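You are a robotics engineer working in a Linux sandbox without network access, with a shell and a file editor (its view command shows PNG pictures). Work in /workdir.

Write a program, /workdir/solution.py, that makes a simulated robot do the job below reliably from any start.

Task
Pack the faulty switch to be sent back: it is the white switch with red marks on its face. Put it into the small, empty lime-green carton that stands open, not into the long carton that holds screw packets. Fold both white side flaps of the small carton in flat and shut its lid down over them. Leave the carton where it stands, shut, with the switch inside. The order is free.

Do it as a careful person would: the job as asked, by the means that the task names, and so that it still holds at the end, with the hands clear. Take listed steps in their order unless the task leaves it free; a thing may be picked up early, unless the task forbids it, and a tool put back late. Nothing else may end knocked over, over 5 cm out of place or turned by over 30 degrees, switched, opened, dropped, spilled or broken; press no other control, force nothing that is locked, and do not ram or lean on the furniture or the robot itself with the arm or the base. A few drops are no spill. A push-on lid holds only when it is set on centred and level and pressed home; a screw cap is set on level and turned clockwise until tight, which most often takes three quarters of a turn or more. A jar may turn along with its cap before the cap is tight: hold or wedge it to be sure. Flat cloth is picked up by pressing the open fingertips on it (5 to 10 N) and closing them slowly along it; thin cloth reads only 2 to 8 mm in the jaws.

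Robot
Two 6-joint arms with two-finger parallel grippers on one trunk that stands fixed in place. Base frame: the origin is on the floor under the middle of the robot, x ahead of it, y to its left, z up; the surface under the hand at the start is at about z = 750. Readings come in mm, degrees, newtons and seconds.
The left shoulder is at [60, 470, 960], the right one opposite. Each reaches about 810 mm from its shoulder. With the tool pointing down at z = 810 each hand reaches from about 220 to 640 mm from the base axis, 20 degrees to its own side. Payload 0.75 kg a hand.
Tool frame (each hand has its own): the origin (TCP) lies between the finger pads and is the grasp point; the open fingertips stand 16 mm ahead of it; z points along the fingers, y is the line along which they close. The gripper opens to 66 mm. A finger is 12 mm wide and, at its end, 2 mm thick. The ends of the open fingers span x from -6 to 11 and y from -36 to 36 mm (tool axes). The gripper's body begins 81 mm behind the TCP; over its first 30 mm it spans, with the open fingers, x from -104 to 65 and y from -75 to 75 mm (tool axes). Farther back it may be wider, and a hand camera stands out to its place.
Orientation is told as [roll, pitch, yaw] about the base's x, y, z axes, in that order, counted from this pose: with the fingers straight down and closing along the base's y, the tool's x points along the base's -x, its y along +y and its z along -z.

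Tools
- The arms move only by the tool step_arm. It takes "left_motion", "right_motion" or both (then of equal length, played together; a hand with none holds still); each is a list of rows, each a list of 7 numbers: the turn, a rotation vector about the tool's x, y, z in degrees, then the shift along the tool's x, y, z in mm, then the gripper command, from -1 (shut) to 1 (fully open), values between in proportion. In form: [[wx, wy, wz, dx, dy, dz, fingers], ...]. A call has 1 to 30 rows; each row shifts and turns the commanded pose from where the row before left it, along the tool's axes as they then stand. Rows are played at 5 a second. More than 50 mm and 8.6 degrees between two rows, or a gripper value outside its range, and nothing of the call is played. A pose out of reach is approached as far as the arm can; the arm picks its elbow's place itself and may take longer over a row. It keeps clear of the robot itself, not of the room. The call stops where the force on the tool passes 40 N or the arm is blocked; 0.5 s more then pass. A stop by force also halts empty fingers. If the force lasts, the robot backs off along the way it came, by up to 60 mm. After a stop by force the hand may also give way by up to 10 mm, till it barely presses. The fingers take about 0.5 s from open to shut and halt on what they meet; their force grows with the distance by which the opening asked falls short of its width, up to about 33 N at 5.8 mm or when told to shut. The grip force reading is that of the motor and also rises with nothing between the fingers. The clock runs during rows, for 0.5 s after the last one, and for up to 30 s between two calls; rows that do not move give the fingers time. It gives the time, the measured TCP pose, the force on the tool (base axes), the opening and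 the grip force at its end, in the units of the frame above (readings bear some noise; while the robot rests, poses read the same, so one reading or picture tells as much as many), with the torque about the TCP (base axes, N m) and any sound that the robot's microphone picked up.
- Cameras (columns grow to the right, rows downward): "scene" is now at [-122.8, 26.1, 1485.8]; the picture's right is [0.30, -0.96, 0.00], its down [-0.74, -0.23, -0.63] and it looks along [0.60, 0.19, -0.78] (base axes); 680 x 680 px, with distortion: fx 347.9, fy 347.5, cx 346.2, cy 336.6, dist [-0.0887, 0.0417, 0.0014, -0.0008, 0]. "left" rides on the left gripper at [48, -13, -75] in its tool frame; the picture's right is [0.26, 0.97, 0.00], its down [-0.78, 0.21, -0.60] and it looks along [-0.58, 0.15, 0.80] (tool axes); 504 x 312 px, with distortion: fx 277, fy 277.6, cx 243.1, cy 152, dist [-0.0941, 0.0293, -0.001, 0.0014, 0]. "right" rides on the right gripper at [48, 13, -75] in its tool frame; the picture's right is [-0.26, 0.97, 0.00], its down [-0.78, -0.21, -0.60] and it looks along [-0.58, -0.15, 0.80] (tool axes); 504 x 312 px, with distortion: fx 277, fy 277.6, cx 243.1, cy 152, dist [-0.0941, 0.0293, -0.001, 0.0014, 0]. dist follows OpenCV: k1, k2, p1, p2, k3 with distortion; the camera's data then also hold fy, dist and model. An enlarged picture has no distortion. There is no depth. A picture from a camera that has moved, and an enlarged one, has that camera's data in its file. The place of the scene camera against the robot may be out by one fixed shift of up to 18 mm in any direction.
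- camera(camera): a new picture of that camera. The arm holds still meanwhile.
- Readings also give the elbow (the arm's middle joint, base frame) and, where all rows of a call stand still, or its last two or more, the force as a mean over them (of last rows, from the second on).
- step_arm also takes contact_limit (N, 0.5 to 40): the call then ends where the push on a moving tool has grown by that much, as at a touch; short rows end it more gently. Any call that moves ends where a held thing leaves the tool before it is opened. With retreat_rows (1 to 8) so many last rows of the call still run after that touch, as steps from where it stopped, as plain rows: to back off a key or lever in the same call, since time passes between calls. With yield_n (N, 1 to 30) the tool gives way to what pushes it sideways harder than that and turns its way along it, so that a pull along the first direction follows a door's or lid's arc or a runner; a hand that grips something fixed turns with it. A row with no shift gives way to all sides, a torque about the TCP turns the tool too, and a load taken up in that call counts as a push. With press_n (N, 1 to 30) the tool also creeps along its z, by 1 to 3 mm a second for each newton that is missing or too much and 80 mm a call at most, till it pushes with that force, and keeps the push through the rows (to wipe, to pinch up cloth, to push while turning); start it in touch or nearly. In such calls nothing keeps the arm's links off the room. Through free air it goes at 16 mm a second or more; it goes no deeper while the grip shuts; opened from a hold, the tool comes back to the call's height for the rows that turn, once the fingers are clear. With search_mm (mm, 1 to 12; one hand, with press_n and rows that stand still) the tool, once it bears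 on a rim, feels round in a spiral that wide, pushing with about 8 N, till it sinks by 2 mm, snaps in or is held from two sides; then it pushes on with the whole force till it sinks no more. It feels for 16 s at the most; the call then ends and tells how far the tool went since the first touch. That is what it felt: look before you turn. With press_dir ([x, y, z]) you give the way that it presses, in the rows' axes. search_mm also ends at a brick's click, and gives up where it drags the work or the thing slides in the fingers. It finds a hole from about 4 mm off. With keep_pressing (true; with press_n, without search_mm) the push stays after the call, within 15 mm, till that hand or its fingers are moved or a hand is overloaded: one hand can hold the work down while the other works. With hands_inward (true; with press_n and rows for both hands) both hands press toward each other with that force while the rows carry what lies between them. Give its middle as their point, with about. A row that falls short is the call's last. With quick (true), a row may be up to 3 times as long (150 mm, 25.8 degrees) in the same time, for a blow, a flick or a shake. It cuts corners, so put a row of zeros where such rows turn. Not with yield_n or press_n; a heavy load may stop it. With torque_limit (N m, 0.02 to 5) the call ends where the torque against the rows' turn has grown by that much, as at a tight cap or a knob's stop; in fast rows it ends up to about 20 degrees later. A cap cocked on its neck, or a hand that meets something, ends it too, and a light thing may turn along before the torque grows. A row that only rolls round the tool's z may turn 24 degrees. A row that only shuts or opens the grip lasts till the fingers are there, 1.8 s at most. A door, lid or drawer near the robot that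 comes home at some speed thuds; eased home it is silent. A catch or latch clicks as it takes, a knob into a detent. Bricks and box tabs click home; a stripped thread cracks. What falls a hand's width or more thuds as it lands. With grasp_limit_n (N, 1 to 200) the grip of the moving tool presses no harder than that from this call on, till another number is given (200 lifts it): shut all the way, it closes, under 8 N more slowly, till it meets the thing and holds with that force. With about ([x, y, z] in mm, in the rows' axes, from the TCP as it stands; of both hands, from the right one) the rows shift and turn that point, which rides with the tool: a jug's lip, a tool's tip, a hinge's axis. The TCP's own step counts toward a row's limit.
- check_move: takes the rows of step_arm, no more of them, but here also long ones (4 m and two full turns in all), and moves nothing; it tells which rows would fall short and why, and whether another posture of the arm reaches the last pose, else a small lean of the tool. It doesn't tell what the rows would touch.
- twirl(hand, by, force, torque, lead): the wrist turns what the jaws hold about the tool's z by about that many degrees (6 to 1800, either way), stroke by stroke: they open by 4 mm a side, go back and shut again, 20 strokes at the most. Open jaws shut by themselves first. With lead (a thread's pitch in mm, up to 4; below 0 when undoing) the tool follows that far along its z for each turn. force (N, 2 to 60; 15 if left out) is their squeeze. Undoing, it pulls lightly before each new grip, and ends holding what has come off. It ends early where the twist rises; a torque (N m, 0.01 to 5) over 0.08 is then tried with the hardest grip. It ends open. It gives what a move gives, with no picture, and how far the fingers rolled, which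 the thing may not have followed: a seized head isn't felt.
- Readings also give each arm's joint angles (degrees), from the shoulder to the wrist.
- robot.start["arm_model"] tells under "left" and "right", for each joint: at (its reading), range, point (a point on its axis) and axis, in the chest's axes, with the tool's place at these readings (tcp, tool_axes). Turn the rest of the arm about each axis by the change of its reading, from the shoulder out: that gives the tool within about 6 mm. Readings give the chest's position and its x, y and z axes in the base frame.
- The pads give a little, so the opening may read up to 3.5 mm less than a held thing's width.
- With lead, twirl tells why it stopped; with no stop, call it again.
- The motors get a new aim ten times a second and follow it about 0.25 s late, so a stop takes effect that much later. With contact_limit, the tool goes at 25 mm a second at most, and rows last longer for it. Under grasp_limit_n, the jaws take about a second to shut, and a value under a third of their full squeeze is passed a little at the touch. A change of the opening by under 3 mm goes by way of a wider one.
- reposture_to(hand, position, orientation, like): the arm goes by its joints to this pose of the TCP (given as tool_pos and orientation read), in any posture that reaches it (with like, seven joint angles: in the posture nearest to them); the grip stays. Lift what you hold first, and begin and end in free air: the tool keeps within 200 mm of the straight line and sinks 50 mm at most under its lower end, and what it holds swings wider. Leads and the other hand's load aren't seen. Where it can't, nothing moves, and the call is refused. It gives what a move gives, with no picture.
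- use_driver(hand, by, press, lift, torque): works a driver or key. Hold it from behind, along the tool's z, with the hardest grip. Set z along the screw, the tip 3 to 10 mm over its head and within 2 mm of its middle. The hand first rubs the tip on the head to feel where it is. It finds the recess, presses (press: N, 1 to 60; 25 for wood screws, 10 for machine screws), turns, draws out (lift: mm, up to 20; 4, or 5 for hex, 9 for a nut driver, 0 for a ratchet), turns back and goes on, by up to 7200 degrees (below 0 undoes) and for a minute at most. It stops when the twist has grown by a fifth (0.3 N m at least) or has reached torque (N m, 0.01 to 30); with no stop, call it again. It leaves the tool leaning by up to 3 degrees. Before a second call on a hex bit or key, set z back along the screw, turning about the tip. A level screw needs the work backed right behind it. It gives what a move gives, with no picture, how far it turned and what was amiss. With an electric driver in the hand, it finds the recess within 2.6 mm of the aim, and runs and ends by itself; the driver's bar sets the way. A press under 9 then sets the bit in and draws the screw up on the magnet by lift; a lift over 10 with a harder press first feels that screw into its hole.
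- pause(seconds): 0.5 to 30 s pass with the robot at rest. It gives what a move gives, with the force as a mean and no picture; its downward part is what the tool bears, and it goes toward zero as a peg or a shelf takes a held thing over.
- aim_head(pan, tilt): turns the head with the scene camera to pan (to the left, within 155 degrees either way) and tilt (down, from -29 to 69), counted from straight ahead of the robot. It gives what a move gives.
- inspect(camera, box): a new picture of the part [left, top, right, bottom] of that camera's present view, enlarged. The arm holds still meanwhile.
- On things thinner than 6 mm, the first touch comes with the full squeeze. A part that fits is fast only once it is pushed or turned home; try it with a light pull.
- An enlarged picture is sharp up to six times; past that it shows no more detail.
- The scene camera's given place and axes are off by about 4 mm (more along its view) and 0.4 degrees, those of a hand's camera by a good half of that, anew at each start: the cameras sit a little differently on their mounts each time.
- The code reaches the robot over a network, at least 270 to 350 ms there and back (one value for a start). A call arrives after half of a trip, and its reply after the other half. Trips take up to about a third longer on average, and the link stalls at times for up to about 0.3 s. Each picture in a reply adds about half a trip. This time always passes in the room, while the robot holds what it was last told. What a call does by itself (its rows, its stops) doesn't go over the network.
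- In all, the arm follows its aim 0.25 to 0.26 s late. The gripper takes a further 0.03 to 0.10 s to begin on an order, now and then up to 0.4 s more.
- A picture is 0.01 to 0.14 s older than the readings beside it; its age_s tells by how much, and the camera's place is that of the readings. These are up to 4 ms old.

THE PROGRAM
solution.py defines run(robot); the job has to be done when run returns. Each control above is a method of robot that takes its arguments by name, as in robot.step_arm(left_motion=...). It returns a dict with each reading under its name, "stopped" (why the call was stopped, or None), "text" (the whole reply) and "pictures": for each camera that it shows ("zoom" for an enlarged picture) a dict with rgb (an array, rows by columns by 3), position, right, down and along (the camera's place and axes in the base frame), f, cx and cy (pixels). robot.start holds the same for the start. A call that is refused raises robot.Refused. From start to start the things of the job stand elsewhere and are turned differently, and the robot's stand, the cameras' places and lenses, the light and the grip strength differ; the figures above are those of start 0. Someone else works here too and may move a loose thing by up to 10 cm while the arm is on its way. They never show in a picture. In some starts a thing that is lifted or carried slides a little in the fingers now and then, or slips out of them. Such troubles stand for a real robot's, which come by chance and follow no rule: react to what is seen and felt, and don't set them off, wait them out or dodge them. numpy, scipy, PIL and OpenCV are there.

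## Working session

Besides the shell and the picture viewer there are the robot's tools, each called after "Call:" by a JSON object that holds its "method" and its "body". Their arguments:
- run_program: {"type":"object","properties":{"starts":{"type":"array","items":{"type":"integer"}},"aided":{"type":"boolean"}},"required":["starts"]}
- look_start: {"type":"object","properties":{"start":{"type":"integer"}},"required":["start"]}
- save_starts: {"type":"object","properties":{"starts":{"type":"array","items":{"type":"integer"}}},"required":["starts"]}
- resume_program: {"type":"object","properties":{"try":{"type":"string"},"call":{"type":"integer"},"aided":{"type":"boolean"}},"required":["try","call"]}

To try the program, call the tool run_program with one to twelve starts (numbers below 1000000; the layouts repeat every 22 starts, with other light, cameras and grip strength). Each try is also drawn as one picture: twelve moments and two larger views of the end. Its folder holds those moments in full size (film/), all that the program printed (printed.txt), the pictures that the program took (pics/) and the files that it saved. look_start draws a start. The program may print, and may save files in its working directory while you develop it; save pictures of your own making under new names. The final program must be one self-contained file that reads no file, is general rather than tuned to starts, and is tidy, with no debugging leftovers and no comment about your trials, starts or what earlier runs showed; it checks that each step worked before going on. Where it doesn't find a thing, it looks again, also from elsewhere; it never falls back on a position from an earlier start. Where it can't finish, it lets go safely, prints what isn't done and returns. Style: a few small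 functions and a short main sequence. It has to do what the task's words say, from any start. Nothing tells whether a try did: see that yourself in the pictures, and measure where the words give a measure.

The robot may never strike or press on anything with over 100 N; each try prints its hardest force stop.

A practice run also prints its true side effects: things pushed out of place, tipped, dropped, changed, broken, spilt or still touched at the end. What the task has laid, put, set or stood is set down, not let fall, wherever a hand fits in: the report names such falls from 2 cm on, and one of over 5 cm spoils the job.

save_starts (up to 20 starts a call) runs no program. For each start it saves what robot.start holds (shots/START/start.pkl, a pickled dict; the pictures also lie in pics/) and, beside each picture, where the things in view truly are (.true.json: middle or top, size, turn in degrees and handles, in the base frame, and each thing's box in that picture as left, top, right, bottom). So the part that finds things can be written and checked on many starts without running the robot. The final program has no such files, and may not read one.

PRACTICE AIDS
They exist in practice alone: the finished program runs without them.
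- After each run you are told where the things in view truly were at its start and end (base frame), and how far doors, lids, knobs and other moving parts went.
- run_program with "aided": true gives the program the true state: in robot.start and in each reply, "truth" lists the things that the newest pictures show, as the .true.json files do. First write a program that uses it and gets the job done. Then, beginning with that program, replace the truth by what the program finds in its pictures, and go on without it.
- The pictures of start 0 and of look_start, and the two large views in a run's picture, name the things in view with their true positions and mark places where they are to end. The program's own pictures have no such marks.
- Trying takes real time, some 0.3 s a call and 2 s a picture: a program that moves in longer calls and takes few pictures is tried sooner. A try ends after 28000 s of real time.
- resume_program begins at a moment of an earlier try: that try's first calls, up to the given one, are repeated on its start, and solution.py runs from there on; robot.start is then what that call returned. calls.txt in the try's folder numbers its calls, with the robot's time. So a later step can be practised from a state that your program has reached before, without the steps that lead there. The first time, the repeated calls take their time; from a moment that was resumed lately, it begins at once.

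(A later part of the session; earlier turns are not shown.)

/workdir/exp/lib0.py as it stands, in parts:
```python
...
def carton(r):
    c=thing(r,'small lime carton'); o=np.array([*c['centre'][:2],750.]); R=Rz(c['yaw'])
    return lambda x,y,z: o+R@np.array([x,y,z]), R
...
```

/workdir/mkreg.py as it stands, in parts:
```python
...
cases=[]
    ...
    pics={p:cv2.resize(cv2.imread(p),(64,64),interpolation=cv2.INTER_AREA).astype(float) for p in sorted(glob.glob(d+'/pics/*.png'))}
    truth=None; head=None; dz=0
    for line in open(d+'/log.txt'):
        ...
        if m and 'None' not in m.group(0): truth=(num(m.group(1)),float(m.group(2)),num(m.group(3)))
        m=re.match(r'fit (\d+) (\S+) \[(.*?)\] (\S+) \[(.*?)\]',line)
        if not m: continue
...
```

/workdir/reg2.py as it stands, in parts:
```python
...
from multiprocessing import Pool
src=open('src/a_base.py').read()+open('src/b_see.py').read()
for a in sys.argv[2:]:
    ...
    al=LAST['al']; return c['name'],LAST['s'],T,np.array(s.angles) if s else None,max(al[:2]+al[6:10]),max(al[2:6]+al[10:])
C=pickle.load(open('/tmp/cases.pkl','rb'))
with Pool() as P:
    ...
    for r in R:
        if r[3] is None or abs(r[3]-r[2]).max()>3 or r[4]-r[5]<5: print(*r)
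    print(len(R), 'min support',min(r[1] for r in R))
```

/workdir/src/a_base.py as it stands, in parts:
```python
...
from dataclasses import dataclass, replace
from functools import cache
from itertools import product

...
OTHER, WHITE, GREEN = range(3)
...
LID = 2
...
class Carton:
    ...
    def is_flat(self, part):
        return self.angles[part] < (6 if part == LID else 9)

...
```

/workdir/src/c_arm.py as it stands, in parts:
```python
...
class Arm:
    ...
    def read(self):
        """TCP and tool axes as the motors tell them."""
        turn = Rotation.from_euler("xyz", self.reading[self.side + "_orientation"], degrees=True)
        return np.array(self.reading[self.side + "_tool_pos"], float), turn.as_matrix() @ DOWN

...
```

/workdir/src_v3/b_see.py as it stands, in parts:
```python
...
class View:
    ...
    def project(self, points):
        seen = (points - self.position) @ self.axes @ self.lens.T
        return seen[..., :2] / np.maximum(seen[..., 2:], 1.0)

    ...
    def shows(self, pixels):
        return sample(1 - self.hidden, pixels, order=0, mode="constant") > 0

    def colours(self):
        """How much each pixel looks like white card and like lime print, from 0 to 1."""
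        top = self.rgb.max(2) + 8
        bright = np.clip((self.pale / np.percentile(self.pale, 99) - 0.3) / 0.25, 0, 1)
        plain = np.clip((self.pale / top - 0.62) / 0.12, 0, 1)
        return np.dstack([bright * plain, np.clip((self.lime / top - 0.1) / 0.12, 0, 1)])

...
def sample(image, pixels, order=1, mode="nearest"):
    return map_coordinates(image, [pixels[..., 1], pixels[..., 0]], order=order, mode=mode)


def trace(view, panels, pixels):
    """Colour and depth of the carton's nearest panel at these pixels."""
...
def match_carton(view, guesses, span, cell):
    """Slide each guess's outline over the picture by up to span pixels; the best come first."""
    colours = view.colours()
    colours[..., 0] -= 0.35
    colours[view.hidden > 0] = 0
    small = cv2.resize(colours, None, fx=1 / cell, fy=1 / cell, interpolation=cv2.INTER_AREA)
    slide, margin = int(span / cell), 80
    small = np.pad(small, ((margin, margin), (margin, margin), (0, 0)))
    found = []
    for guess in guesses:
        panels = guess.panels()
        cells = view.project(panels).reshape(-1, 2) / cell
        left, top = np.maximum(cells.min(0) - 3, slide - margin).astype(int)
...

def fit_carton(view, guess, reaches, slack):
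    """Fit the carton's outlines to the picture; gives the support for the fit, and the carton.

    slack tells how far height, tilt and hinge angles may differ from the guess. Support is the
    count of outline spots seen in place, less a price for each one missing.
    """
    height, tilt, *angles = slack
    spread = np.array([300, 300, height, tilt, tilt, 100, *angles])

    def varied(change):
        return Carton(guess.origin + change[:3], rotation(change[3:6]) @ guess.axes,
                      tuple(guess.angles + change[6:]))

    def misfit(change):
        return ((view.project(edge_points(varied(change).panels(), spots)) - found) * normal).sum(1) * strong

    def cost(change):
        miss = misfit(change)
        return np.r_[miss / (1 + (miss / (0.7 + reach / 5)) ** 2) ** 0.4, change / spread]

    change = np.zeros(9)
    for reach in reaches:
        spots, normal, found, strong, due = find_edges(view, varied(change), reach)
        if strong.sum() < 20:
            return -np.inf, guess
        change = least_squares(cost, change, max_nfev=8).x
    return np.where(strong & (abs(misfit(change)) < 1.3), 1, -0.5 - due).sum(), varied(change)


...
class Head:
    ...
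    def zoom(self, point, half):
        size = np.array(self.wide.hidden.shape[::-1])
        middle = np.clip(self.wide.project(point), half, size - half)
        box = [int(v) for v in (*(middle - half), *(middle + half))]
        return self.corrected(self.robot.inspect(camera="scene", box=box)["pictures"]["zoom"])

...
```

Call:
{"method": "run_program", "body": {"starts": [68,71,76,77,81,83]}}

```text
start 68: the program ran to its end; ended at 248 s after 120 calls; force stops 0; side effects: none; picture: runs/018_start68/film.png
truly, at the start (base frame, mm): red-crossed returned switch middle [254.0, -483.0, 758.0], turned -30.0 degrees; small lime carton middle [360.0, -111.0, 782.0], turned -75.0 degrees; small lime carton left flap middle [336.0, 7.0, 838.0], turned to 130.0 degrees (shut 0.0, open 175.0); small lime carton right flap middle [398.0, -225.0, 838.0], turned to 130.0 degrees (shut 0.0, open 175.0); small lime carton lid middle [463.0, -83.0, 870.0], turned to 130.2 degrees (shut 0.0, open 170.0); blue bottle cap middle [345.0, 111.0, 758.0], turned -90.0 degrees; clear wrapper middle [554.0, 117.0, 755.0], its own corners [[495.0, 136.0, 753.0], [565.0, 54.0, 753.0], [614.0, 100.0, 755.0], [546.0, 178.0, 757.0]], 98% lying open; piano switch rocker middle [254.0, -483.0, 769.0], turned to 0.0 degrees (shut 0.0, open 10.0); clear wrapper middle [534.0, -175.0, 754.0], its own corners [[563.0, -232.0, 752.0], [580.0, -133.0, 752.0], [510.0, -117.0, 755.0], [485.0, -213.0, 752.0]], 98% lying open; clear wrapper middle [549.0, 214.0, 756.0], its own corners [[491.0, 188.0, 756.0], [597.0, 173.0, 753.0], [607.0, 239.0, 760.0], [502.0, 257.0, 753.0]], 100% lying open
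truly, at the end (base frame, mm): small lime carton middle [359.0, -113.0, 782.0], turned -76.0 degrees; small lime carton left flap middle [349.0, -47.0, 813.0], turned to 0.0 degrees (shut 0.0, open 175.0); small lime carton right flap middle [381.0, -176.0, 813.0], turned to 0.0 degrees (shut 0.0, open 175.0); small lime carton lid middle [352.0, -115.0, 815.0], turned to -0.0 degrees (shut 0.0, open 170.0); blanking plate middle [454.0, -576.0, 768.0], turned 180.0 degrees; blanking plate middle [518.0, -565.0, 782.0], turned -97.0 degrees; spare phone middle [314.0, -618.0, 755.0], turned -82.0 degrees; blanking plate middle [503.0, -573.0, 766.0], turned 37.0 degrees; blanking plate middle [506.0, -600.0, 765.0], turned -180.0 degrees; blanking plate middle [542.0, -561.0, 764.0], turned -96.0 degrees; green bottle cap middle [491.0, -638.0, 762.0], turned -90.0 degrees; earbud case lid middle [399.0, -718.0, 774.0], turned to -0.0 degrees (shut 0.0, open 100.0); blanking plate middle [576.0, -589.0, 774.0], turned 152.0 degrees; fennel sachet middle [505.0, -639.0, 754.0], its own corners [[464.0, -604.0, 754.0], [464.0, -674.0, 754.0], [545.0, -674.0, 754.0], [545.0, -604.0, 754.0]], 100% lying open; socket insert middle [571.0, -578.0, 760.0], turned 7.0 degrees; red tester power switch middle [290.0, 755.0, 807.0], turned to -7.0 degrees (shut -7.0, open 7.0)
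truly, parts that move: small lime carton left flap turns from 0 (shut) to 175 (open) degrees: 130 at the start, -0 to 130.1 on the way, 0 at the end; small lime carton right flap turns from 0 (shut) to 175 (open) degrees: 130 at the start, -0 to 130.2 on the way, 0 at the end; small lime carton lid turns from 0 (shut) to 170 (open) degrees: 130.2 at the start, -0 to 130.9 on the way, -0 at the end; piano switch rocker turns from 0 (shut) to 10 (open) degrees: 0 at the start, 0 to 0 on the way, 0 at the end; earbud case lid turns from 0 (shut) to 100 (open) degrees: -0 at the start, -0 to -0 on the way, -0 at the end; red tester power switch turns from -7 (shut) to 7 (open) degrees: -7 at the start, -7 to -7 on the way, -7 at the end; piano switch rocker turns from 0 (shut) to 10 (open) degrees: 0 at the start, 0 to 0 on the way, 0 at the end; piano switch rocker turns from 0 (shut) to 10 (open) degrees: 0 at the start, 0 to 0 on the way, 0 at the end
Done: the switch is in the carton, with the flaps folded in and the lid shut.

start 71: the program ran to its end; ended at 234 s after 115 calls; force stops 0; side effects: none; picture: runs/018_start71/film.png
truly, at the start (base frame, mm): red-crossed returned switch middle [306.0, -291.0, 758.0], turned 66.0 degrees; small lime carton middle [320.0, -58.0, 782.0], turned 107.0 degrees; small lime carton left flap middle [349.0, -175.0, 838.0], turned to 130.0 degrees (shut 0.0, open 175.0); small lime carton right flap middle [278.0, 54.0, 838.0], turned to 130.0 degrees (shut 0.0, open 175.0); small lime carton lid middle [218.0, -90.0, 870.0], turned to 130.2 degrees (shut 0.0, open 170.0); piano switch rocker middle [306.0, -291.0, 769.0], turned to 0.0 degrees (shut 0.0, open 10.0); clear wrapper middle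 [484.0, -175.0, 754.0], its own corners [[513.0, -232.0, 752.0], [530.0, -133.0, 752.0], [460.0, -117.0, 755.0], [435.0, -213.0, 752.0]], 98% lying open; blue bottle cap middle [295.0, 209.0, 758.0], turned -90.0 degrees; green card scrap middle [460.0, -66.0, 753.0], its own corners [[431.0, -50.0, 753.0], [466.0, -98.0, 753.0], [489.0, -82.0, 752.0], [454.0, -34.0, 754.0]], 100% lying open; wrapped screw packet middle [566.0, -326.0, 757.0], its own corners [[584.0, -341.0, 757.0], [575.0, -304.0, 756.0], [547.0, -311.0, 757.0], [557.0, -348.0, 757.0]], 100% lying open; wrapped screw packet middle [599.0, -245.0, 757.0], its own corners [[593.0, -222.0, 756.0], [578.0, -258.0, 756.0], [605.0, -269.0, 757.0], [618.0, -233.0, 757.0]], 100% lying open; clear switch sleeve middle [574.0, -358.0, 761.0], its own corners [[610.0, -409.0, 762.0], [578.0, -294.0, 759.0], [539.0, -304.0, 759.0], [569.0, -420.0, 762.0]], 83% lying open; piano switch rocker middle [617.0, -196.0, 771.0], turned to 0.0 degrees (shut 0.0, open 10.0); piano switch rocker middle [579.0, -377.0, 771.0], turned to 0.0 degrees (shut 0.0, open 10.0); clear switch sleeve middle [610.0, -214.0, 761.0], its own corners [[610.0, -152.0, 762.0], [570.0, -265.0, 759.0], [608.0, -279.0, 759.0], [650.0, -166.0, 762.0]], 84% lying open; wrapped piano switch middle [617.0, -196.0, 761.0], turned -110.0 degrees
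truly, at the end (base frame, mm): red-crossed returned switch middle [324.0, -61.0, 760.0], turned -163.0 degrees; small lime carton middle [322.0, -62.0, 782.0], turned 107.0 degrees; small lime carton left flap middle [335.0, -128.0, 813.0], turned to 0.0 degrees (shut 0.0, open 175.0); small lime carton right flap middle [295.0, -1.0, 813.0], turned to 0.0 degrees (shut 0.0, open 175.0); small lime carton lid middle [328.0, -60.0, 815.0], turned to -0.0 degrees (shut 0.0, open 170.0); blanking plate middle [404.0, -576.0, 768.0], turned 180.0 degrees; blanking plate middle [468.0, -565.0, 782.0], turned -97.0 degrees; blanking plate middle [453.0, -573.0, 766.0], turned 37.0 degrees; blanking plate middle [456.0, -600.0, 765.0], turned -180.0 degrees; blanking plate middle [492.0, -561.0, 764.0], turned -96.0 degrees; spare phone middle [264.0, -618.0, 755.0], turned -82.0 degrees; green bottle cap middle [441.0, -638.0, 762.0], turned -90.0 degrees; blanking plate middle [526.0, -589.0, 774.0], turned 152.0 degrees; socket insert middle [521.0, -578.0, 760.0], turned 7.0 degrees; fennel sachet middle [455.0, -639.0, 754.0], its own corners [[414.0, -604.0, 754.0], [414.0, -674.0, 754.0], [495.0, -674.0, 754.0], [495.0, -604.0, 754.0]], 100% lying open; torn-open carton middle [562.0, 500.0, 753.0], its own corners [[431.0, 404.0, 754.0], [686.0, 396.0, 757.0], [693.0, 596.0, 752.0], [438.0, 604.0, 754.0]], 100% lying open
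truly, parts that move: small lime carton left flap turns from 0 (shut) to 175 (open) degrees: 130 at the start, -0 to 130.1 on the way, 0 at the end; small lime carton right flap turns from 0 (shut) to 175 (open) degrees: 130 at the start, -0 to 130.2 on the way, 0 at the end; small lime carton lid turns from 0 (shut) to 170 (open) degrees: 130.2 at the start, -0 to 130.8 on the way, -0 at the end; piano switch rocker turns from 0 (shut) to 10 (open) degrees: 0 at the start, 0 to 0 on the way, 0 at the end; piano switch rocker turns from 0 (shut) to 10 (open) degrees: 0 at the start, 0 to 0 on the way, 0 at the end; piano switch rocker turns from 0 (shut) to 10 (open) degrees: 0 at the start, 0 to 0 on the way, 0 at the end; piano switch rocker turns from 0 (shut) to 10 (open) degrees: 0 at the start, 0 to 0 on the way, 0 at the end; red tester power switch turns from -7 (shut) to 7 (open) degrees: -7 at the start, -7 to -7 on the way, -7 at the end
Done: the switch is in the carton, with the flaps folded in and the lid shut.

start 76: the program ran to its end; ended at 229 s after 117 calls; force stops 0; side effects: none; picture: runs/018_start76/film.png
truly, at the start (base frame, mm): red-crossed returned switch middle [436.0, -199.0, 758.0], turned -95.0 degrees; small lime carton middle [360.0, 81.0, 782.0], turned -3.0 degrees; small lime carton left flap middle [240.0, 93.0, 838.0], turned to 130.0 degrees (shut 0.0, open 175.0); small lime carton right flap middle [480.0, 82.0, 838.0], turned to 130.0 degrees (shut 0.0, open 175.0); small lime carton lid middle [365.0, 187.0, 870.0], turned to 130.2 degrees (shut 0.0, open 170.0); piano switch rocker middle [436.0, -199.0, 769.0], turned to 0.0 degrees (shut 0.0, open 10.0); blue bottle cap middle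 [375.0, 360.0, 758.0], turned -90.0 degrees; clear wrapper middle [534.0, -75.0, 754.0], its own corners [[563.0, -132.0, 752.0], [580.0, -33.0, 752.0], [510.0, -17.0, 755.0], [485.0, -113.0, 752.0]], 98% lying open; green card scrap middle [510.0, 34.0, 753.0], its own corners [[481.0, 50.0, 753.0], [516.0, 2.0, 753.0], [539.0, 18.0, 752.0], [504.0, 66.0, 754.0]], 100% lying open
truly, at the end (base frame, mm): red-crossed returned switch middle [362.0, 68.0, 760.0], turned -93.0 degrees; small lime carton middle [362.0, 76.0, 782.0], turned -3.0 degrees; small lime carton left flap middle [296.0, 86.0, 813.0], turned to -0.0 degrees (shut 0.0, open 175.0); small lime carton right flap middle [429.0, 79.0, 813.0], turned to -0.0 degrees (shut 0.0, open 175.0); small lime carton lid middle [362.0, 69.0, 815.0], turned to -0.0 degrees (shut 0.0, open 170.0); blue bottle cap middle [375.0, 360.0, 758.0], turned -90.0 degrees; blanking plate middle [454.0, -476.0, 768.0], turned 180.0 degrees; spare phone middle [314.0, -518.0, 755.0], turned -82.0 degrees; earbud case lid middle [399.0, -618.0, 774.0], turned to -0.0 degrees (shut 0.0, open 100.0); blanking plate middle [518.0, -465.0, 782.0], turned -97.0 degrees; blanking plate middle [503.0, -473.0, 766.0], turned 37.0 degrees; green bottle cap middle [491.0, -538.0, 762.0], turned -90.0 degrees; earbud case middle [399.0, -616.0, 760.0], turned -42.0 degrees; blanking plate middle [506.0, -500.0, 765.0], turned -180.0 degrees; fennel sachet middle [505.0, -539.0, 754.0], its own corners [[464.0, -504.0, 754.0], [464.0, -574.0, 754.0], [545.0, -574.0, 754.0], [545.0, -504.0, 754.0]], 100% lying open; blanking plate middle [542.0, -461.0, 764.0], turned -96.0 degrees
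truly, parts that move: small lime carton left flap turns from 0 (shut) to 175 (open) degrees: 130 at the start, -0 to 130.1 on the way, -0 at the end; small lime carton right flap turns from 0 (shut) to 175 (open) degrees: 130 at the start, -0 to 130.2 on the way, -0 at the end; small lime carton lid turns from 0 (shut) to 170 (open) degrees: 130.2 at the start, 0 to 130.8 on the way, -0 at the end; piano switch rocker turns from 0 (shut) to 10 (open) degrees: 0 at the start, 0 to 0 on the way, 0 at the end; earbud case lid turns from 0 (shut) to 100 (open) degrees: -0 at the start, -0 to -0 on the way, -0 at the end; piano switch rocker turns from 0 (shut) to 10 (open) degrees: 0 at the start, 0 to 0 on the way, 0 at the end; piano switch rocker turns from 0 (shut) to 10 (open) degrees: 0 at the start, 0 to 0 on the way, 0 at the end; piano switch rocker turns from 0 (shut) to 10 (open) degrees: 0 at the start, 0 to 0 on the way, 0 at the end
Done: the switch is in the carton, with the flaps folded in and the lid shut.

start 77: the program ran to its end; ended at 244 s after 127 calls; force stops 0; side effects: none; picture: runs/018_start77/film.png
truly, at the start (base frame, mm): red-crossed returned switch middle [359.0, -444.0, 758.0], turned -168.0 degrees; small lime carton middle [308.0, -158.0, 782.0], turned -88.0 degrees; small lime carton left flap middle [311.0, -38.0, 838.0], turned to 130.0 degrees (shut 0.0, open 175.0); small lime carton right flap middle [318.0, -278.0, 838.0], turned to 130.0 degrees (shut 0.0, open 175.0); small lime carton lid middle [414.0, -155.0, 870.0], turned to 130.2 degrees (shut 0.0, open 170.0); clear wrapper middle [583.0, 361.0, 757.0], its own corners [[528.0, 375.0, 755.0], [583.0, 305.0, 755.0], [638.0, 345.0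, 762.0], [585.0, 415.0, 758.0]], 100% lying open; torn-open carton middle [612.0, 550.0, 753.0], its own corners [[481.0, 454.0, 754.0], [736.0, 446.0, 757.0], [743.0, 646.0, 752.0], [488.0, 654.0, 754.0]], 100% lying open; torn-open carton middle [620.0, 580.0, 756.0], its own corners [[492.0, 679.0, 760.0], [554.0, 433.0, 763.0], [748.0, 481.0, 765.0], [686.0, 727.0, 759.0]], 100% lying open; clear wrapper middle [549.0, 264.0, 756.0], its own corners [[491.0, 238.0, 756.0], [597.0, 223.0, 753.0], [607.0, 289.0, 760.0], [502.0, 307.0, 753.0]], 100% lying open; small brown card middle [635.0, 351.0, 753.0], its own corners [[488.0, 246.0, 753.0], [788.0, 255.0, 752.0], [781.0, 455.0, 752.0], [482.0, 446.0, 752.0]], 100% lying open; piano switch rocker middle [359.0, -444.0, 769.0], turned to 0.0 degrees (shut 0.0, open 10.0); clear wrapper middle [697.0, 369.0, 758.0], its own corners [[649.0, 408.0, 764.0], [684.0, 309.0, 760.0], [744.0, 328.0, 754.0], [715.0, 428.0, 753.0]], 91% lying open; torn-open carton middle [675.0, 635.0, 753.0], its own corners [[791.0, 748.0, 754.0], [538.0, 721.0, 755.0], [559.0, 522.0, 753.0], [812.0, 549.0, 755.0]], 100% lying open; spare phone middle [314.0, -568.0, 755.0], turned -82.0 degrees; clear wrapper middle [660.0, 258.0, 756.0], its own corners [[646.0, 198.0, 755.0], [718.0, 253.0, 756.0], [672.0, 316.0, 767.0], [603.0, 268.0, 754.0]], 98% lying open; blue bottle cap middle [345.0, 128.0, 758.0], turned -90.0 degrees
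truly, at the end (base frame, mm): red-crossed returned switch middle [305.0, -159.0, 760.0], turned 1.0 degrees; small lime carton middle [306.0, -160.0, 782.0], turned -88.0 degrees; small lime carton left flap middle [311.0, -93.0, 813.0], turned to 0.0 degrees (shut 0.0, open 175.0); small lime carton right flap middle [315.0, -226.0, 813.0], turned to 0.0 degrees (shut 0.0, open 175.0); small lime carton lid middle [299.0, -160.0, 815.0], turned to -0.0 degrees (shut 0.0, open 170.0); blanking plate middle [454.0, -526.0, 768.0], turned 180.0 degrees; spare phone middle [314.0, -568.0, 755.0], turned -82.0 degrees; blanking plate middle [518.0, -515.0, 782.0], turned -97.0 degrees; blanking plate middle [503.0, -523.0, 766.0], turned 37.0 degrees; blanking plate middle [506.0, -550.0, 765.0], turned -180.0 degrees; green bottle cap middle [491.0, -588.0, 762.0], turned -90.0 degrees; earbud case lid middle [399.0, -668.0, 774.0], turned to -0.0 degrees (shut 0.0, open 100.0); blanking plate middle [542.0, -511.0, 764.0], turned -96.0 degrees; fennel sachet middle [505.0, -589.0, 754.0], its own corners [[464.0, -554.0, 754.0], [464.0, -624.0, 754.0], [545.0, -624.0, 754.0], [545.0, -554.0, 754.0]], 100% lying open; earbud case middle [399.0, -666.0, 760.0], turned -42.0 degrees; blanking plate middle [576.0, -539.0, 774.0], turned 152.0 degrees
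truly, parts that move: small lime carton left flap turns from 0 (shut) to 175 (open) degrees: 130 at the start, -0 to 130.1 on the way, 0 at the end; small lime carton right flap turns from 0 (shut) to 175 (open) degrees: 130 at the start, -0 to 130.2 on the way, 0 at the end; small lime carton lid turns from 0 (shut) to 170 (open) degrees: 130.2 at the start, -0 to 130.8 on the way, -0 at the end; piano switch rocker turns from 0 (shut) to 10 (open) degrees: 0 at the start, 0 to 0 on the way, 0 at the end; earbud case lid turns from 0 (shut) to 100 (open) degrees: -0 at the start, -0 to -0 on the way, -0 at the end; red tester power switch turns from -7 (shut) to 7 (open) degrees: -7 at the start, -7 to -7 on the way, -7 at the end; piano switch rocker turns from 0 (shut) to 10 (open) degrees: -0 at the start, -0 to -0 on the way, -0 at the end; piano switch rocker turns from 0 (shut) to 10 (open) degrees: 0 at the start, 0 to 0 on the way, 0 at the end
Done: the switch is in the carton, with the flaps folded in and the lid shut.

start 81: the program ran to its end; ended at 252 s after 121 calls; force stops 0; side effects: none; picture: runs/018_start81/film.png
truly, at the start (base frame, mm): red-crossed returned switch middle [387.0, -189.0, 758.0], turned -110.0 degrees; small lime carton middle [322.0, 18.0, 782.0], turned 64.0 degrees; small lime carton left flap middle [263.0, -87.0, 838.0], turned to 130.0 degrees (shut 0.0, open 175.0); small lime carton right flap middle [369.0, 129.0, 838.0], turned to 130.0 degrees (shut 0.0, open 175.0); small lime carton lid middle [226.0, 65.0, 870.0], turned to 130.2 degrees (shut 0.0, open 170.0); piano switch rocker middle [387.0, -189.0, 769.0], turned to 0.0 degrees (shut 0.0, open 10.0); clear wrapper middle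 [534.0, -125.0, 754.0], its own corners [[563.0, -182.0, 752.0], [580.0, -83.0, 752.0], [510.0, -67.0, 755.0], [485.0, -163.0, 752.0]], 98% lying open; green card scrap middle [510.0, -16.0, 753.0], its own corners [[481.0, 0.0, 753.0], [516.0, -48.0, 753.0], [539.0, -32.0, 752.0], [504.0, 16.0, 754.0]], 100% lying open; clear wrapper middle [554.0, 167.0, 755.0], its own corners [[495.0, 186.0, 753.0], [565.0, 104.0, 753.0], [614.0, 150.0, 755.0], [546.0, 228.0, 757.0]], 98% lying open; blue bottle cap middle [345.0, 396.0, 758.0], turned -90.0 degrees; clear wrapper middle [549.0, 264.0, 756.0], its own corners [[491.0, 238.0, 756.0], [597.0, 223.0, 753.0], [607.0, 289.0, 760.0], [502.0, 307.0, 753.0]], 100% lying open; clear wrapper middle [598.0, 61.0, 755.0], its own corners [[552.0, 36.0, 752.0], [626.0, 18.0, 764.0], [645.0, 82.0, 752.0], [567.0, 105.0, 754.0]], 95% lying open; piano switch rocker middle [667.0, -146.0, 771.0], turned to 0.0 degrees (shut 0.0, open 10.0); wrapped screw packet middle [649.0, -195.0, 757.0], its own corners [[643.0, -172.0, 756.0], [628.0, -208.0, 756.0], [655.0, -219.0, 757.0], [668.0, -183.0, 757.0]], 100% lying open; wrapped screw packet middle [616.0, -276.0, 757.0], its own corners [[634.0, -291.0, 757.0], [625.0, -254.0, 756.0], [597.0, -261.0, 757.0], [607.0, -298.0, 757.0]], 100% lying open; clear switch sleeve middle [660.0, -164.0, 761.0], its own corners [[660.0, -102.0, 762.0], [620.0, -215.0, 759.0], [658.0, -229.0, 759.0], [700.0, -116.0, 762.0]], 84% lying open
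truly, at the end (base frame, mm): red-crossed returned switch middle [322.0, 26.0, 760.0], turned 155.0 degrees; small lime carton middle [324.0, 22.0, 782.0], turned 64.0 degrees; small lime carton left flap middle [289.0, -34.0, 813.0], turned to -0.0 degrees (shut 0.0, open 175.0); small lime carton right flap middle [348.0, 85.0, 813.0], turned to -0.0 degrees (shut 0.0, open 175.0); small lime carton lid middle [331.0, 19.0, 815.0], turned to -0.0 degrees (shut 0.0, open 170.0); blue bottle cap middle [345.0, 396.0, 758.0], turned -90.0 degrees; blanking plate middle [454.0, -526.0, 768.0], turned 180.0 degrees; spare phone middle [314.0, -568.0, 755.0], turned -82.0 degrees; blanking plate middle [518.0, -515.0, 782.0], turned -97.0 degrees; blanking plate middle [503.0, -523.0, 766.0], turned 37.0 degrees; blanking plate middle [506.0, -550.0, 765.0], turned -180.0 degrees; green bottle cap middle [491.0, -588.0, 762.0], turned -90.0 degrees; earbud case lid middle [399.0, -668.0, 774.0], turned to -0.0 degrees (shut 0.0, open 100.0); blanking plate middle [542.0, -511.0, 764.0], turned -96.0 degrees; earbud case middle [399.0, -666.0, 760.0], turned -42.0 degrees; fennel sachet middle [505.0, -589.0, 754.0], its own corners [[464.0, -554.0, 754.0], [464.0, -624.0, 754.0], [545.0, -624.0, 754.0], [545.0, -554.0, 754.0]], 100% lying open
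truly, parts that move: small lime carton left flap turns from 0 (shut) to 175 (open) degrees: 130 at the start, -0 to 130.1 on the way, -0 at the end; small lime carton right flap turns from 0 (shut) to 175 (open) degrees: 130 at the start, -0 to 130.2 on the way, -0 at the end; small lime carton lid turns from 0 (shut) to 170 (open) degrees: 130.2 at the start, -0 to 130.8 on the way, -0 at the end; piano switch rocker turns from 0 (shut) to 10 (open) degrees: 0 at the start, 0 to 0 on the way, 0 at the end; piano switch rocker turns from 0 (shut) to 10 (open) degrees: 0 at the start, 0 to 0 on the way, 0 at the end; earbud case lid turns from 0 (shut) to 100 (open) degrees: -0 at the start, -0 to -0 on the way, -0 at the end; piano switch rocker turns from 0 (shut) to 10 (open) degrees: 0 at the start, 0 to 0 on the way, 0 at the end; red tester power switch turns from -7 (shut) to 7 (open) degrees: -7 at the start, -7 to -7 on the way, -7 at the end
Done: the switch is in the carton, with the flaps folded in and the lid shut.

start 83: the program ran to its end; ended at 270 s after 130 calls; force stops 0; side effects: none; picture: runs/018_start83/film.png
truly, at the start (base frame, mm): red-crossed returned switch middle [333.0, -470.0, 758.0], turned 74.0 degrees; small lime carton middle [308.0, -44.0, 782.0], turned -83.0 degrees; small lime carton left flap middle [301.0, 76.0, 838.0], turned to 130.0 degrees (shut 0.0, open 175.0); small lime carton right flap middle [329.0, -162.0, 838.0], turned to 130.0 degrees (shut 0.0, open 175.0); small lime carton lid middle [414.0, -31.0, 870.0], turned to 130.2 degrees (shut 0.0, open 170.0); blue bottle cap middle [295.0, 170.0, 758.0], turned -90.0 degrees; clear wrapper middle [504.0, 166.0, 755.0], its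 own corners [[445.0, 186.0, 753.0], [515.0, 104.0, 753.0], [564.0, 150.0, 755.0], [496.0, 228.0, 757.0]], 98% lying open; clear wrapper middle [548.0, 61.0, 755.0], its own corners [[502.0, 36.0, 752.0], [576.0, 18.0, 764.0], [595.0, 82.0, 752.0], [517.0, 105.0, 754.0]], 95% lying open; clear wrapper middle [484.0, -125.0, 754.0], its own corners [[513.0, -182.0, 752.0], [530.0, -83.0, 752.0], [460.0, -67.0, 755.0], [435.0, -164.0, 752.0]], 98% lying open; piano switch rocker middle [609.0, -16.0, 771.0], turned to 0.0 degrees (shut 0.0, open 10.0); clear wrapper middle [499.0, 264.0, 756.0], its own corners [[441.0, 238.0, 756.0], [547.0, 223.0, 753.0], [557.0, 289.0, 760.0], [452.0, 307.0, 753.0]], 100% lying open; piano switch rocker middle [333.0, -470.0, 769.0], turned to 0.0 degrees (shut 0.0, open 10.0); wrapped piano switch middle [609.0, -16.0, 761.0], turned -35.0 degrees; clear switch sleeve middle [625.0, -27.0, 761.0], its own corners [[564.0, -11.0, 762.0], [662.0, -79.0, 757.0], [686.0, -45.0, 757.0], [589.0, 24.0, 762.0]], 85% lying open; wrapped screw packet middle [566.0, -276.0, 757.0], its own corners [[584.0, -292.0, 757.0], [575.0, -254.0, 756.0], [547.0, -261.0, 757.0], [557.0, -298.0, 757.0]], 100% lying open; piano switch rocker middle [579.0, -327.0, 771.0], turned to 0.0 degrees (shut 0.0, open 10.0)
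truly, at the end (base frame, mm): red-crossed returned switch middle [302.0, -48.0, 760.0], turned -174.0 degrees; small lime carton middle [305.0, -48.0, 782.0], turned -84.0 degrees; small lime carton left flap middle [304.0, 19.0, 813.0], turned to -0.0 degrees (shut 0.0, open 175.0); small lime carton right flap middle [318.0, -113.0, 813.0], turned to -0.0 degrees (shut 0.0, open 175.0); small lime carton lid middle [298.0, -49.0, 815.0], turned to -0.0 degrees (shut 0.0, open 170.0); blanking plate middle [404.0, -526.0, 768.0], turned 180.0 degrees; blanking plate middle [468.0, -515.0, 782.0], turned -97.0 degrees; blanking plate middle [453.0, -523.0, 766.0], turned 37.0 degrees; blanking plate middle [455.0, -550.0, 765.0], turned -180.0 degrees; spare phone middle [264.0, -568.0, 755.0], turned -82.0 degrees; green bottle cap middle [441.0, -588.0, 762.0], turned -90.0 degrees; blanking plate middle [492.0, -511.0, 764.0], turned -97.0 degrees; earbud case lid middle [349.0, -668.0, 774.0], turned to -0.0 degrees (shut 0.0, open 100.0); fennel sachet middle [454.0, -589.0, 754.0], its own corners [[414.0, -554.0, 754.0], [414.0, -624.0, 754.0], [495.0, -624.0, 754.0], [495.0, -554.0, 754.0]], 100% lying open; blanking plate middle [526.0, -539.0, 774.0], turned 152.0 degrees; earbud case middle [349.0, -667.0, 760.0], turned -42.0 degrees
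truly, parts that move: small lime carton left flap turns from 0 (shut) to 175 (open) degrees: 130 at the start, -0 to 130.1 on the way, -0 at the end; small lime carton right flap turns from 0 (shut) to 175 (open) degrees: 130 at the start, -0 to 130.2 on the way, -0 at the end; small lime carton lid turns from 0 (shut) to 170 (open) degrees: 130.2 at the start, -0 to 130.8 on the way, -0 at the end; piano switch rocker turns from 0 (shut) to 10 (open) degrees: 0 at the start, 0 to 0 on the way, 0 at the end; piano switch rocker turns from 0 (shut) to 10 (open) degrees: 0 at the start, 0 to 0 on the way, 0 at the end; piano switch rocker turns from 0 (shut) to 10 (open) degrees: 0 at the start, 0 to 0 on the way, 0 at the end; piano switch rocker turns from 0 (shut) to 10 (open) degrees: 0 at the start, 0 to 0 on the way, 0 at the end; earbud case lid turns from 0 (shut) to 100 (open) degrees: -0 at the start, -0 to -0 on the way, -0 at the end
Setback: the lid does not lie flat
Setback: the carton has been moved
Setback: the carton has been moved
Not done: the lid is not folded flat, and the carton is not shut.
```

```bash
cd /workdir
grep "^fit\|^trouble\|^sight" runs/018_start83/log.txt | tail -11 | cut -c1-200; n=$(grep -B1 "^trouble the lid" runs/018_start83/log.txt | head -1 | awk '{print $2}'); ls runs/018_start83/pics | grep zoom.png | tail -4; python3 - <<EOF
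import cv2,glob,numpy as np
a=cv2.imread('runs/018_start83/fit%02d.png'%$n); z=sorted(glob.glob('runs/018_start83/pics/*zoom.png'))[-3]
b=cv2.imread(z); print(a.shape,z)
h,w=a.shape[:2]; cv2.imwrite('/tmp/m.png',np.hstack([cv2.resize(x[h//4:h*7//8,w//6:w*5//6],None,fx=640/(w*2/3),fy=640/(w*2/3)) for x in (a,b)]))
EOF
```

```text
sight right [10.8  7.1 -1.3] [-2.4  3.1 -0.7] [-0.4 -0.6 -0.1]
fit 15 87.0 [313.3 -44.8 750. ] -83.6 [ 0.   0.  17.8] [  86.   86.   75.   -6.   26.   26.   86.   86.   86.   86.   82.   87. -258. -266. -276. -240. -245. -282.]
trouble the lid does not lie flat
fit 16 100.0 [313.3 -44.9 750. ] -83.7 [ 0.   0.  17.8] [ 100.   90.   86.   -2.   12.   24.   94.  100.   90.   90. -144.   79. -284. -311. -252. -260. -280. -240.]
fit 17 94.5 [335.1 -40.  730.6] -84.2 [ 0.   0.  17.8] [ 49.  28.  54.  54.  44.  62.  44.  48.  24.  66. -48.  50.  54.   2.  72.  53.  66.  12.  -2.  94.  58.  86.  44.  60.  52.  52.  53.]
sight right [ 9.7  8.7 -1.6] [45.   0.2 37.2] [-1.1 13.1  0.5]
trouble the carton has been moved
fit 18 97.5 [313.3 -45.  750. ] -83.7 [ 0.   0.  17.8] [  98.   93.   84.   -3.   12.   29.   92.   98.   93.   90. -146.   77. -288. -268. -262. -254. -281. -256.]
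fit 19 70.0 [333.6 -40.8 731.5] -84.0 [ 0.   0.  17.8] [ 48.  43.  48.  46.  47.  44.  48.  46.  48.  23.  14.  70.  35.  32.  66.  50.  46.  14.   8.  56.  48. -50. -49.  44.  52.  44. -46.]
sight right [ 9.7  8.7 -1.6] [41.6  3.  35.5] [-1.5 12.2  0.3]
trouble the carton has been moved
118_zoom.png
149_zoom.png
150_zoom.png
156_zoom.png
(680, 680, 3) runs/018_start83/pics/149_zoom.png
```

View /tmp/m.png

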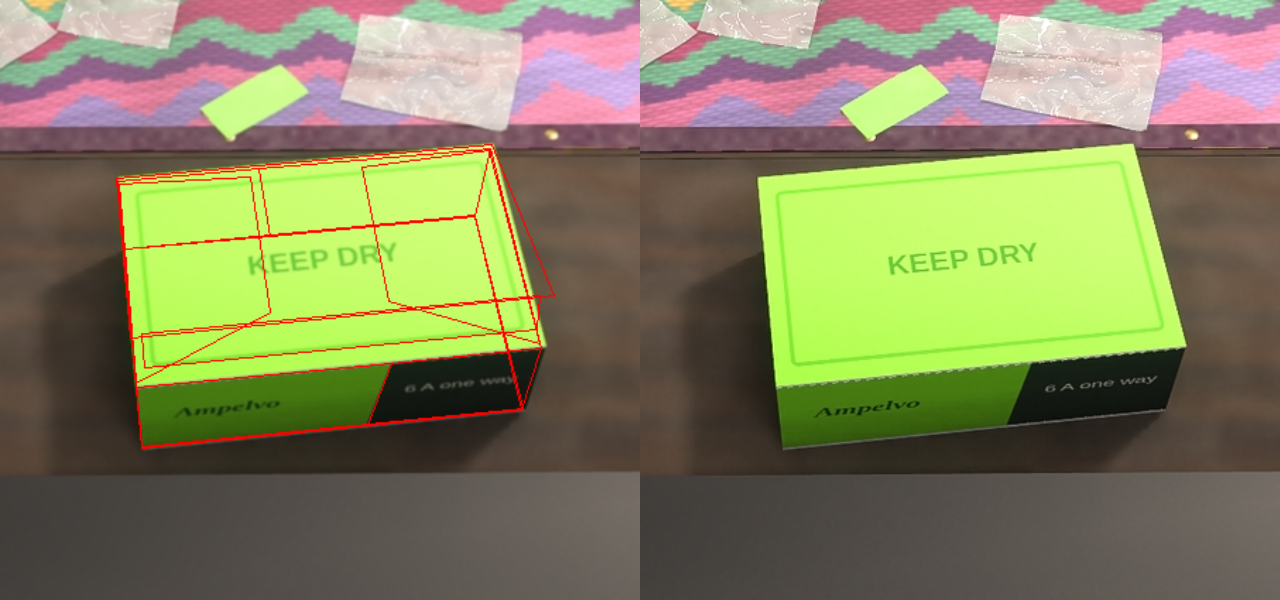

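```bash
cd /workdir && cat > sub.py <<'EOF'
def sub(p, *pairs):
    s=open(p).read()
    for a,b in pairs:
        assert s.count(a)==1,(p,a,s.count(a)); s=s.replace(a,b)
    open(p,'w').write(s)
EOF
python3 - <<'EOF'
from sub import sub
sub('src/a_base.py',("from functools import cache\n","from functools import cache, cached_property\n"))
sub('src/b_see.py',("    def colours(self):","    @cached_property\n    def colours(self):"),
("    colours = view.colours()\n    colours[..., 0] -= 0.35\n","    colours = view.colours - np.float32([0.35, 0])\n"),
("def fit_carton(",'''def miscoloured(view, carton):
    """How many spots of a grid over the carton show lime where it is white, or white where it is lime."""
    panels = carton.panels()
    corners = view.project(panels).reshape(-1, 2)
    pixels = np.dstack(np.meshgrid(*np.linspace(corners.min(0), corners.max(0), 30).T)).reshape(-1, 2)
    colour = trace(view, panels, pixels)[0] * view.shows(pixels)
    white, green = (sample(view.colours[..., layer], pixels) for layer in range(2))
    return green[colour == WHITE].sum() + white[colour == GREEN].sum()


def fit_carton('''),
("less a price for each one missing.","less a price for each one missing and for wrong colours."),
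("    return np.where(strong & (abs(misfit(change)) < 1.3), 1, -0.5 - due).sum(), varied(change)\n",
"    in_place = np.where(strong & (abs(misfit(change)) < 1.3), 1, -0.5 - due).sum()\n    return in_place - miscoloured(view, varied(change)), varied(change)\n"))
sub('mkreg.py',("truth=None; head=None; dz=0","truth=None; head=None; dz=0; folds=0; pressing=False; aided=' T [' in open(d+'/log.txt').read()"),
("        m=re.match(r'fit","        if line.startswith('play'):\n            now='press<fold' in line; folds+=now and not pressing; pressing=now\n        if not aided: truth=(0,0,[0 if i<folds else 130.4 for i in range(3)])\n        m=re.match(r'fit"))
sub('reg2.py',("C=pickle.load(open('/tmp/cases.pkl','rb'))","C=[c for c in pickle.load(open('/tmp/cases.pkl','rb')) if re.search(os.environ.get('PAT',''),c['name'])]"),
("r[4]-r[5]<5","r[4]-r[5]<15"))
EOF
python3 mkreg.py && PAT='^01[4578]' python3 reg2.py head | sed 's/\(\.[0-9]\)[0-9]*/\1/g'
```

```text
409 148
014_start45 5 036_zoom 175.9 [-0.0, 130.2, 130.5] [ -0. 130. 130.] 175.9 160.9
014_start45 6 037_zoom 180.9 [-0.0, 130.2, 130.5] [ -0. 130. 130.] 180.9 165.9
014_start45 11 096_zoom 77.4 [0.0, 0.0, 16.9] [-0.  0. 18.] 10.4 77.4
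014_start46 5 041_zoom 192.0 [-0.0, 130.2, 130.5] [  0. 130. 130.] 192.0 177.0
014_start46 6 042_zoom 192.0 [-0.0, 130.2, 130.5] [  0. 130. 130.] 192.0 177.0
014_start46 8 071_zoom 200.9 [-0.0, -0.0, 130.9] [  0.   0. 131.] 200.9 186.8
014_start46 11 096_zoom 139.7 [-0.0, -0.0, 54.2] [ 0.  0. 55.] -307.4 139.7
014_start48 6 037_zoom 174.2 [-0.0, 130.2, 130.5] [  0. 130. 131.] 174.2 159.3
015_start34 8 062_zoom 153.2 [-0.0, -0.0, 130.7] [  0.   0. 131.] 153.2 140.9
015_start41 5 036_zoom 161.9 [-0.0, 130.2, 130.5] [  0. 130. 131.] 161.9 151.9
015_start41 6 037_zoom 166.4 [-0.0, 130.2, 130.5] [  0. 130. 131.] 166.4 159.3
015_start45 8 062_zoom 187.2 [-0.0, 10.4, 130.6] [ -0.  11. 131.] 164.7 187.2
015_start45 9 063_zoom 182.2 [-0.0, 10.4, 130.6] [ -0.  11. 131.] 161.2 182.2
015_start46 5 037_zoom 189.2 [-0.0, 130.2, 130.5] [  0. 130. 130.] 189.2 174.2
015_start46 11 102_zoom 91.9 [0.0, 0.0, -0.0] [0. 0. 0.] 91.9 87.9
017_start34 10 090_zoom 107.2 [-0.0, 130.2, 130.6] [  0. 130. 131.] 107.2 100.7
017_start34 12 115_zoom 147.6 [-0.0, -0.0, 130.8] [  0.   0. 131.] 147.6 136.2
017_start39 15 148_zoom 71.0 [0.0, 0.0, -0.0] [0. 0. 0.] 71.0 66.9
017_start39 16 149_zoom 70.7 [0.0, 0.0, -0.0] [0. 0. 0.] 70.7 60.7
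017_start39 18 175_zoom 71.0 [0.0, 0.0, -0.0] [0. 0. 0.] 71.0 67.0
017_start45 9 095_zoom 169.8 [-0.0, 130.2, 131.0] [ -0. 130. 131.] 169.8 155.8
017_start45 10 096_zoom 165.8 [-0.0, 130.2, 131.0] [ -0. 130. 131.] 165.8 155.8
017_start45 17 159_zoom 75.9 [0.0, 0.0, -0.0] [0. 0. 0.] 75.9 64.0
017_start46 12 149_zoom 195.4 [-0.0, 130.2, 130.6] [ -0. 130. 131.] 195.4 180.4
018_start68 9 089_zoom 191.1 [0, 130.4, 130.4] [  0. 130. 130.] 191.1 176.1
018_start68 12 116_zoom 197.6 [0, 0, 130.4] [ -0.   0. 130.] 197.6 184.6
018_start71 13 115_zoom 185.0 [0, 0, 130.4] [  0.   0. 131.] 185.0 173.7
018_start77 15 155_zoom 79.0 [0, 0, 0] [-0.  0.  1.] 78.5 79.0
018_start81 12 120_zoom 204.0 [0, 0, 130.4] [ -0.   0. 131.] 204.0 191.2
018_start81 13 121_zoom 207.8 [0, 0, 130.4] [ -0.   0. 131.] 207.8 193.7
018_start81 15 149_zoom 75.2 [0, 0, 0] [-0.  0. -0.] 75.2 60.2
018_start83 9 089_zoom 204.3 [0, 130.4, 130.4] [  0. 131. 130.] 204.3 189.3
018_start83 10 089_zoom 204.3 [0, 130.4, 130.4] [ -0. 131. 130.] 204.3 189.3
018_start83 15 149_zoom 89.0 [0, 0, 0] [0. 0. 4.] 86.0 89.0
018_start83 16 156_zoom 86.0 [0, 0, 0] [0. 0. 0.] 86.0 81.5
018_start83 18 156_zoom 86.0 [0, 0, 0] [0. 0. 0.] 86.0 81.5
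89 min support 58.9
```

```bash
cd /workdir && python3 - <<'EOF'
from sub import sub
sub('src/a_base.py',("self.angles[part] < (6 if part == LID else 9)","self.angles[part] < 8"))
import glob,re,numpy as np
for d in sorted(glob.glob('runs/01[0-37]_*')):
    out=[]; first=None
    for l in open(d+'/log.txt'):
        m=re.match(r'(play|grip) \w (\S+) (\S+) \[(.*?)\].*gap (\S+).* sw \[(.*?)\] (\S+) (\S+)',l)
        if not m: continue
        p=np.array(m.group(4).split(),float); s=np.array(m.group(6).split(),float)
        if first is None: first=s
        if m.group(1)=='grip' and 'pick' in m.group(3): out.append(f'[moved {np.linalg.norm(s-first):.0f}] g{m.group(5)}:{s[2]-p[2]:.0f}')
        elif 'carry' in m.group(3) and m.group(1)=='play' and float(m.group(5))<30: out.append(f'{s[2]-p[2]:.0f}/{m.group(8)}')
    print(d[5:],*out[:9])
EOF
grep -h -o "leaves the tool.*\|left the tool.*\|slipped.*" runs/*/log.txt runs/*/printed.txt | sort | uniq -c | head
```

```text
010_start21 [moved 2] g25.8:-4 -4/13 -3/13
010_start6 [moved 3] g25.6:4 11/60 7/23 3/23 3/23 3/23 3/23
010_start8 [moved 1] g25.8:3 2/1 2/0 [moved 86] g25.8:3 2/1 2/1 2/1 [moved 109] g25.8:4 3/2
010_start9Traceback (most recent call last):
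  File "<stdin>", line 6, in <module>
FileNotFoundError: [Errno 2] No such file or directory: 'runs/011_start6/log.txt'
```

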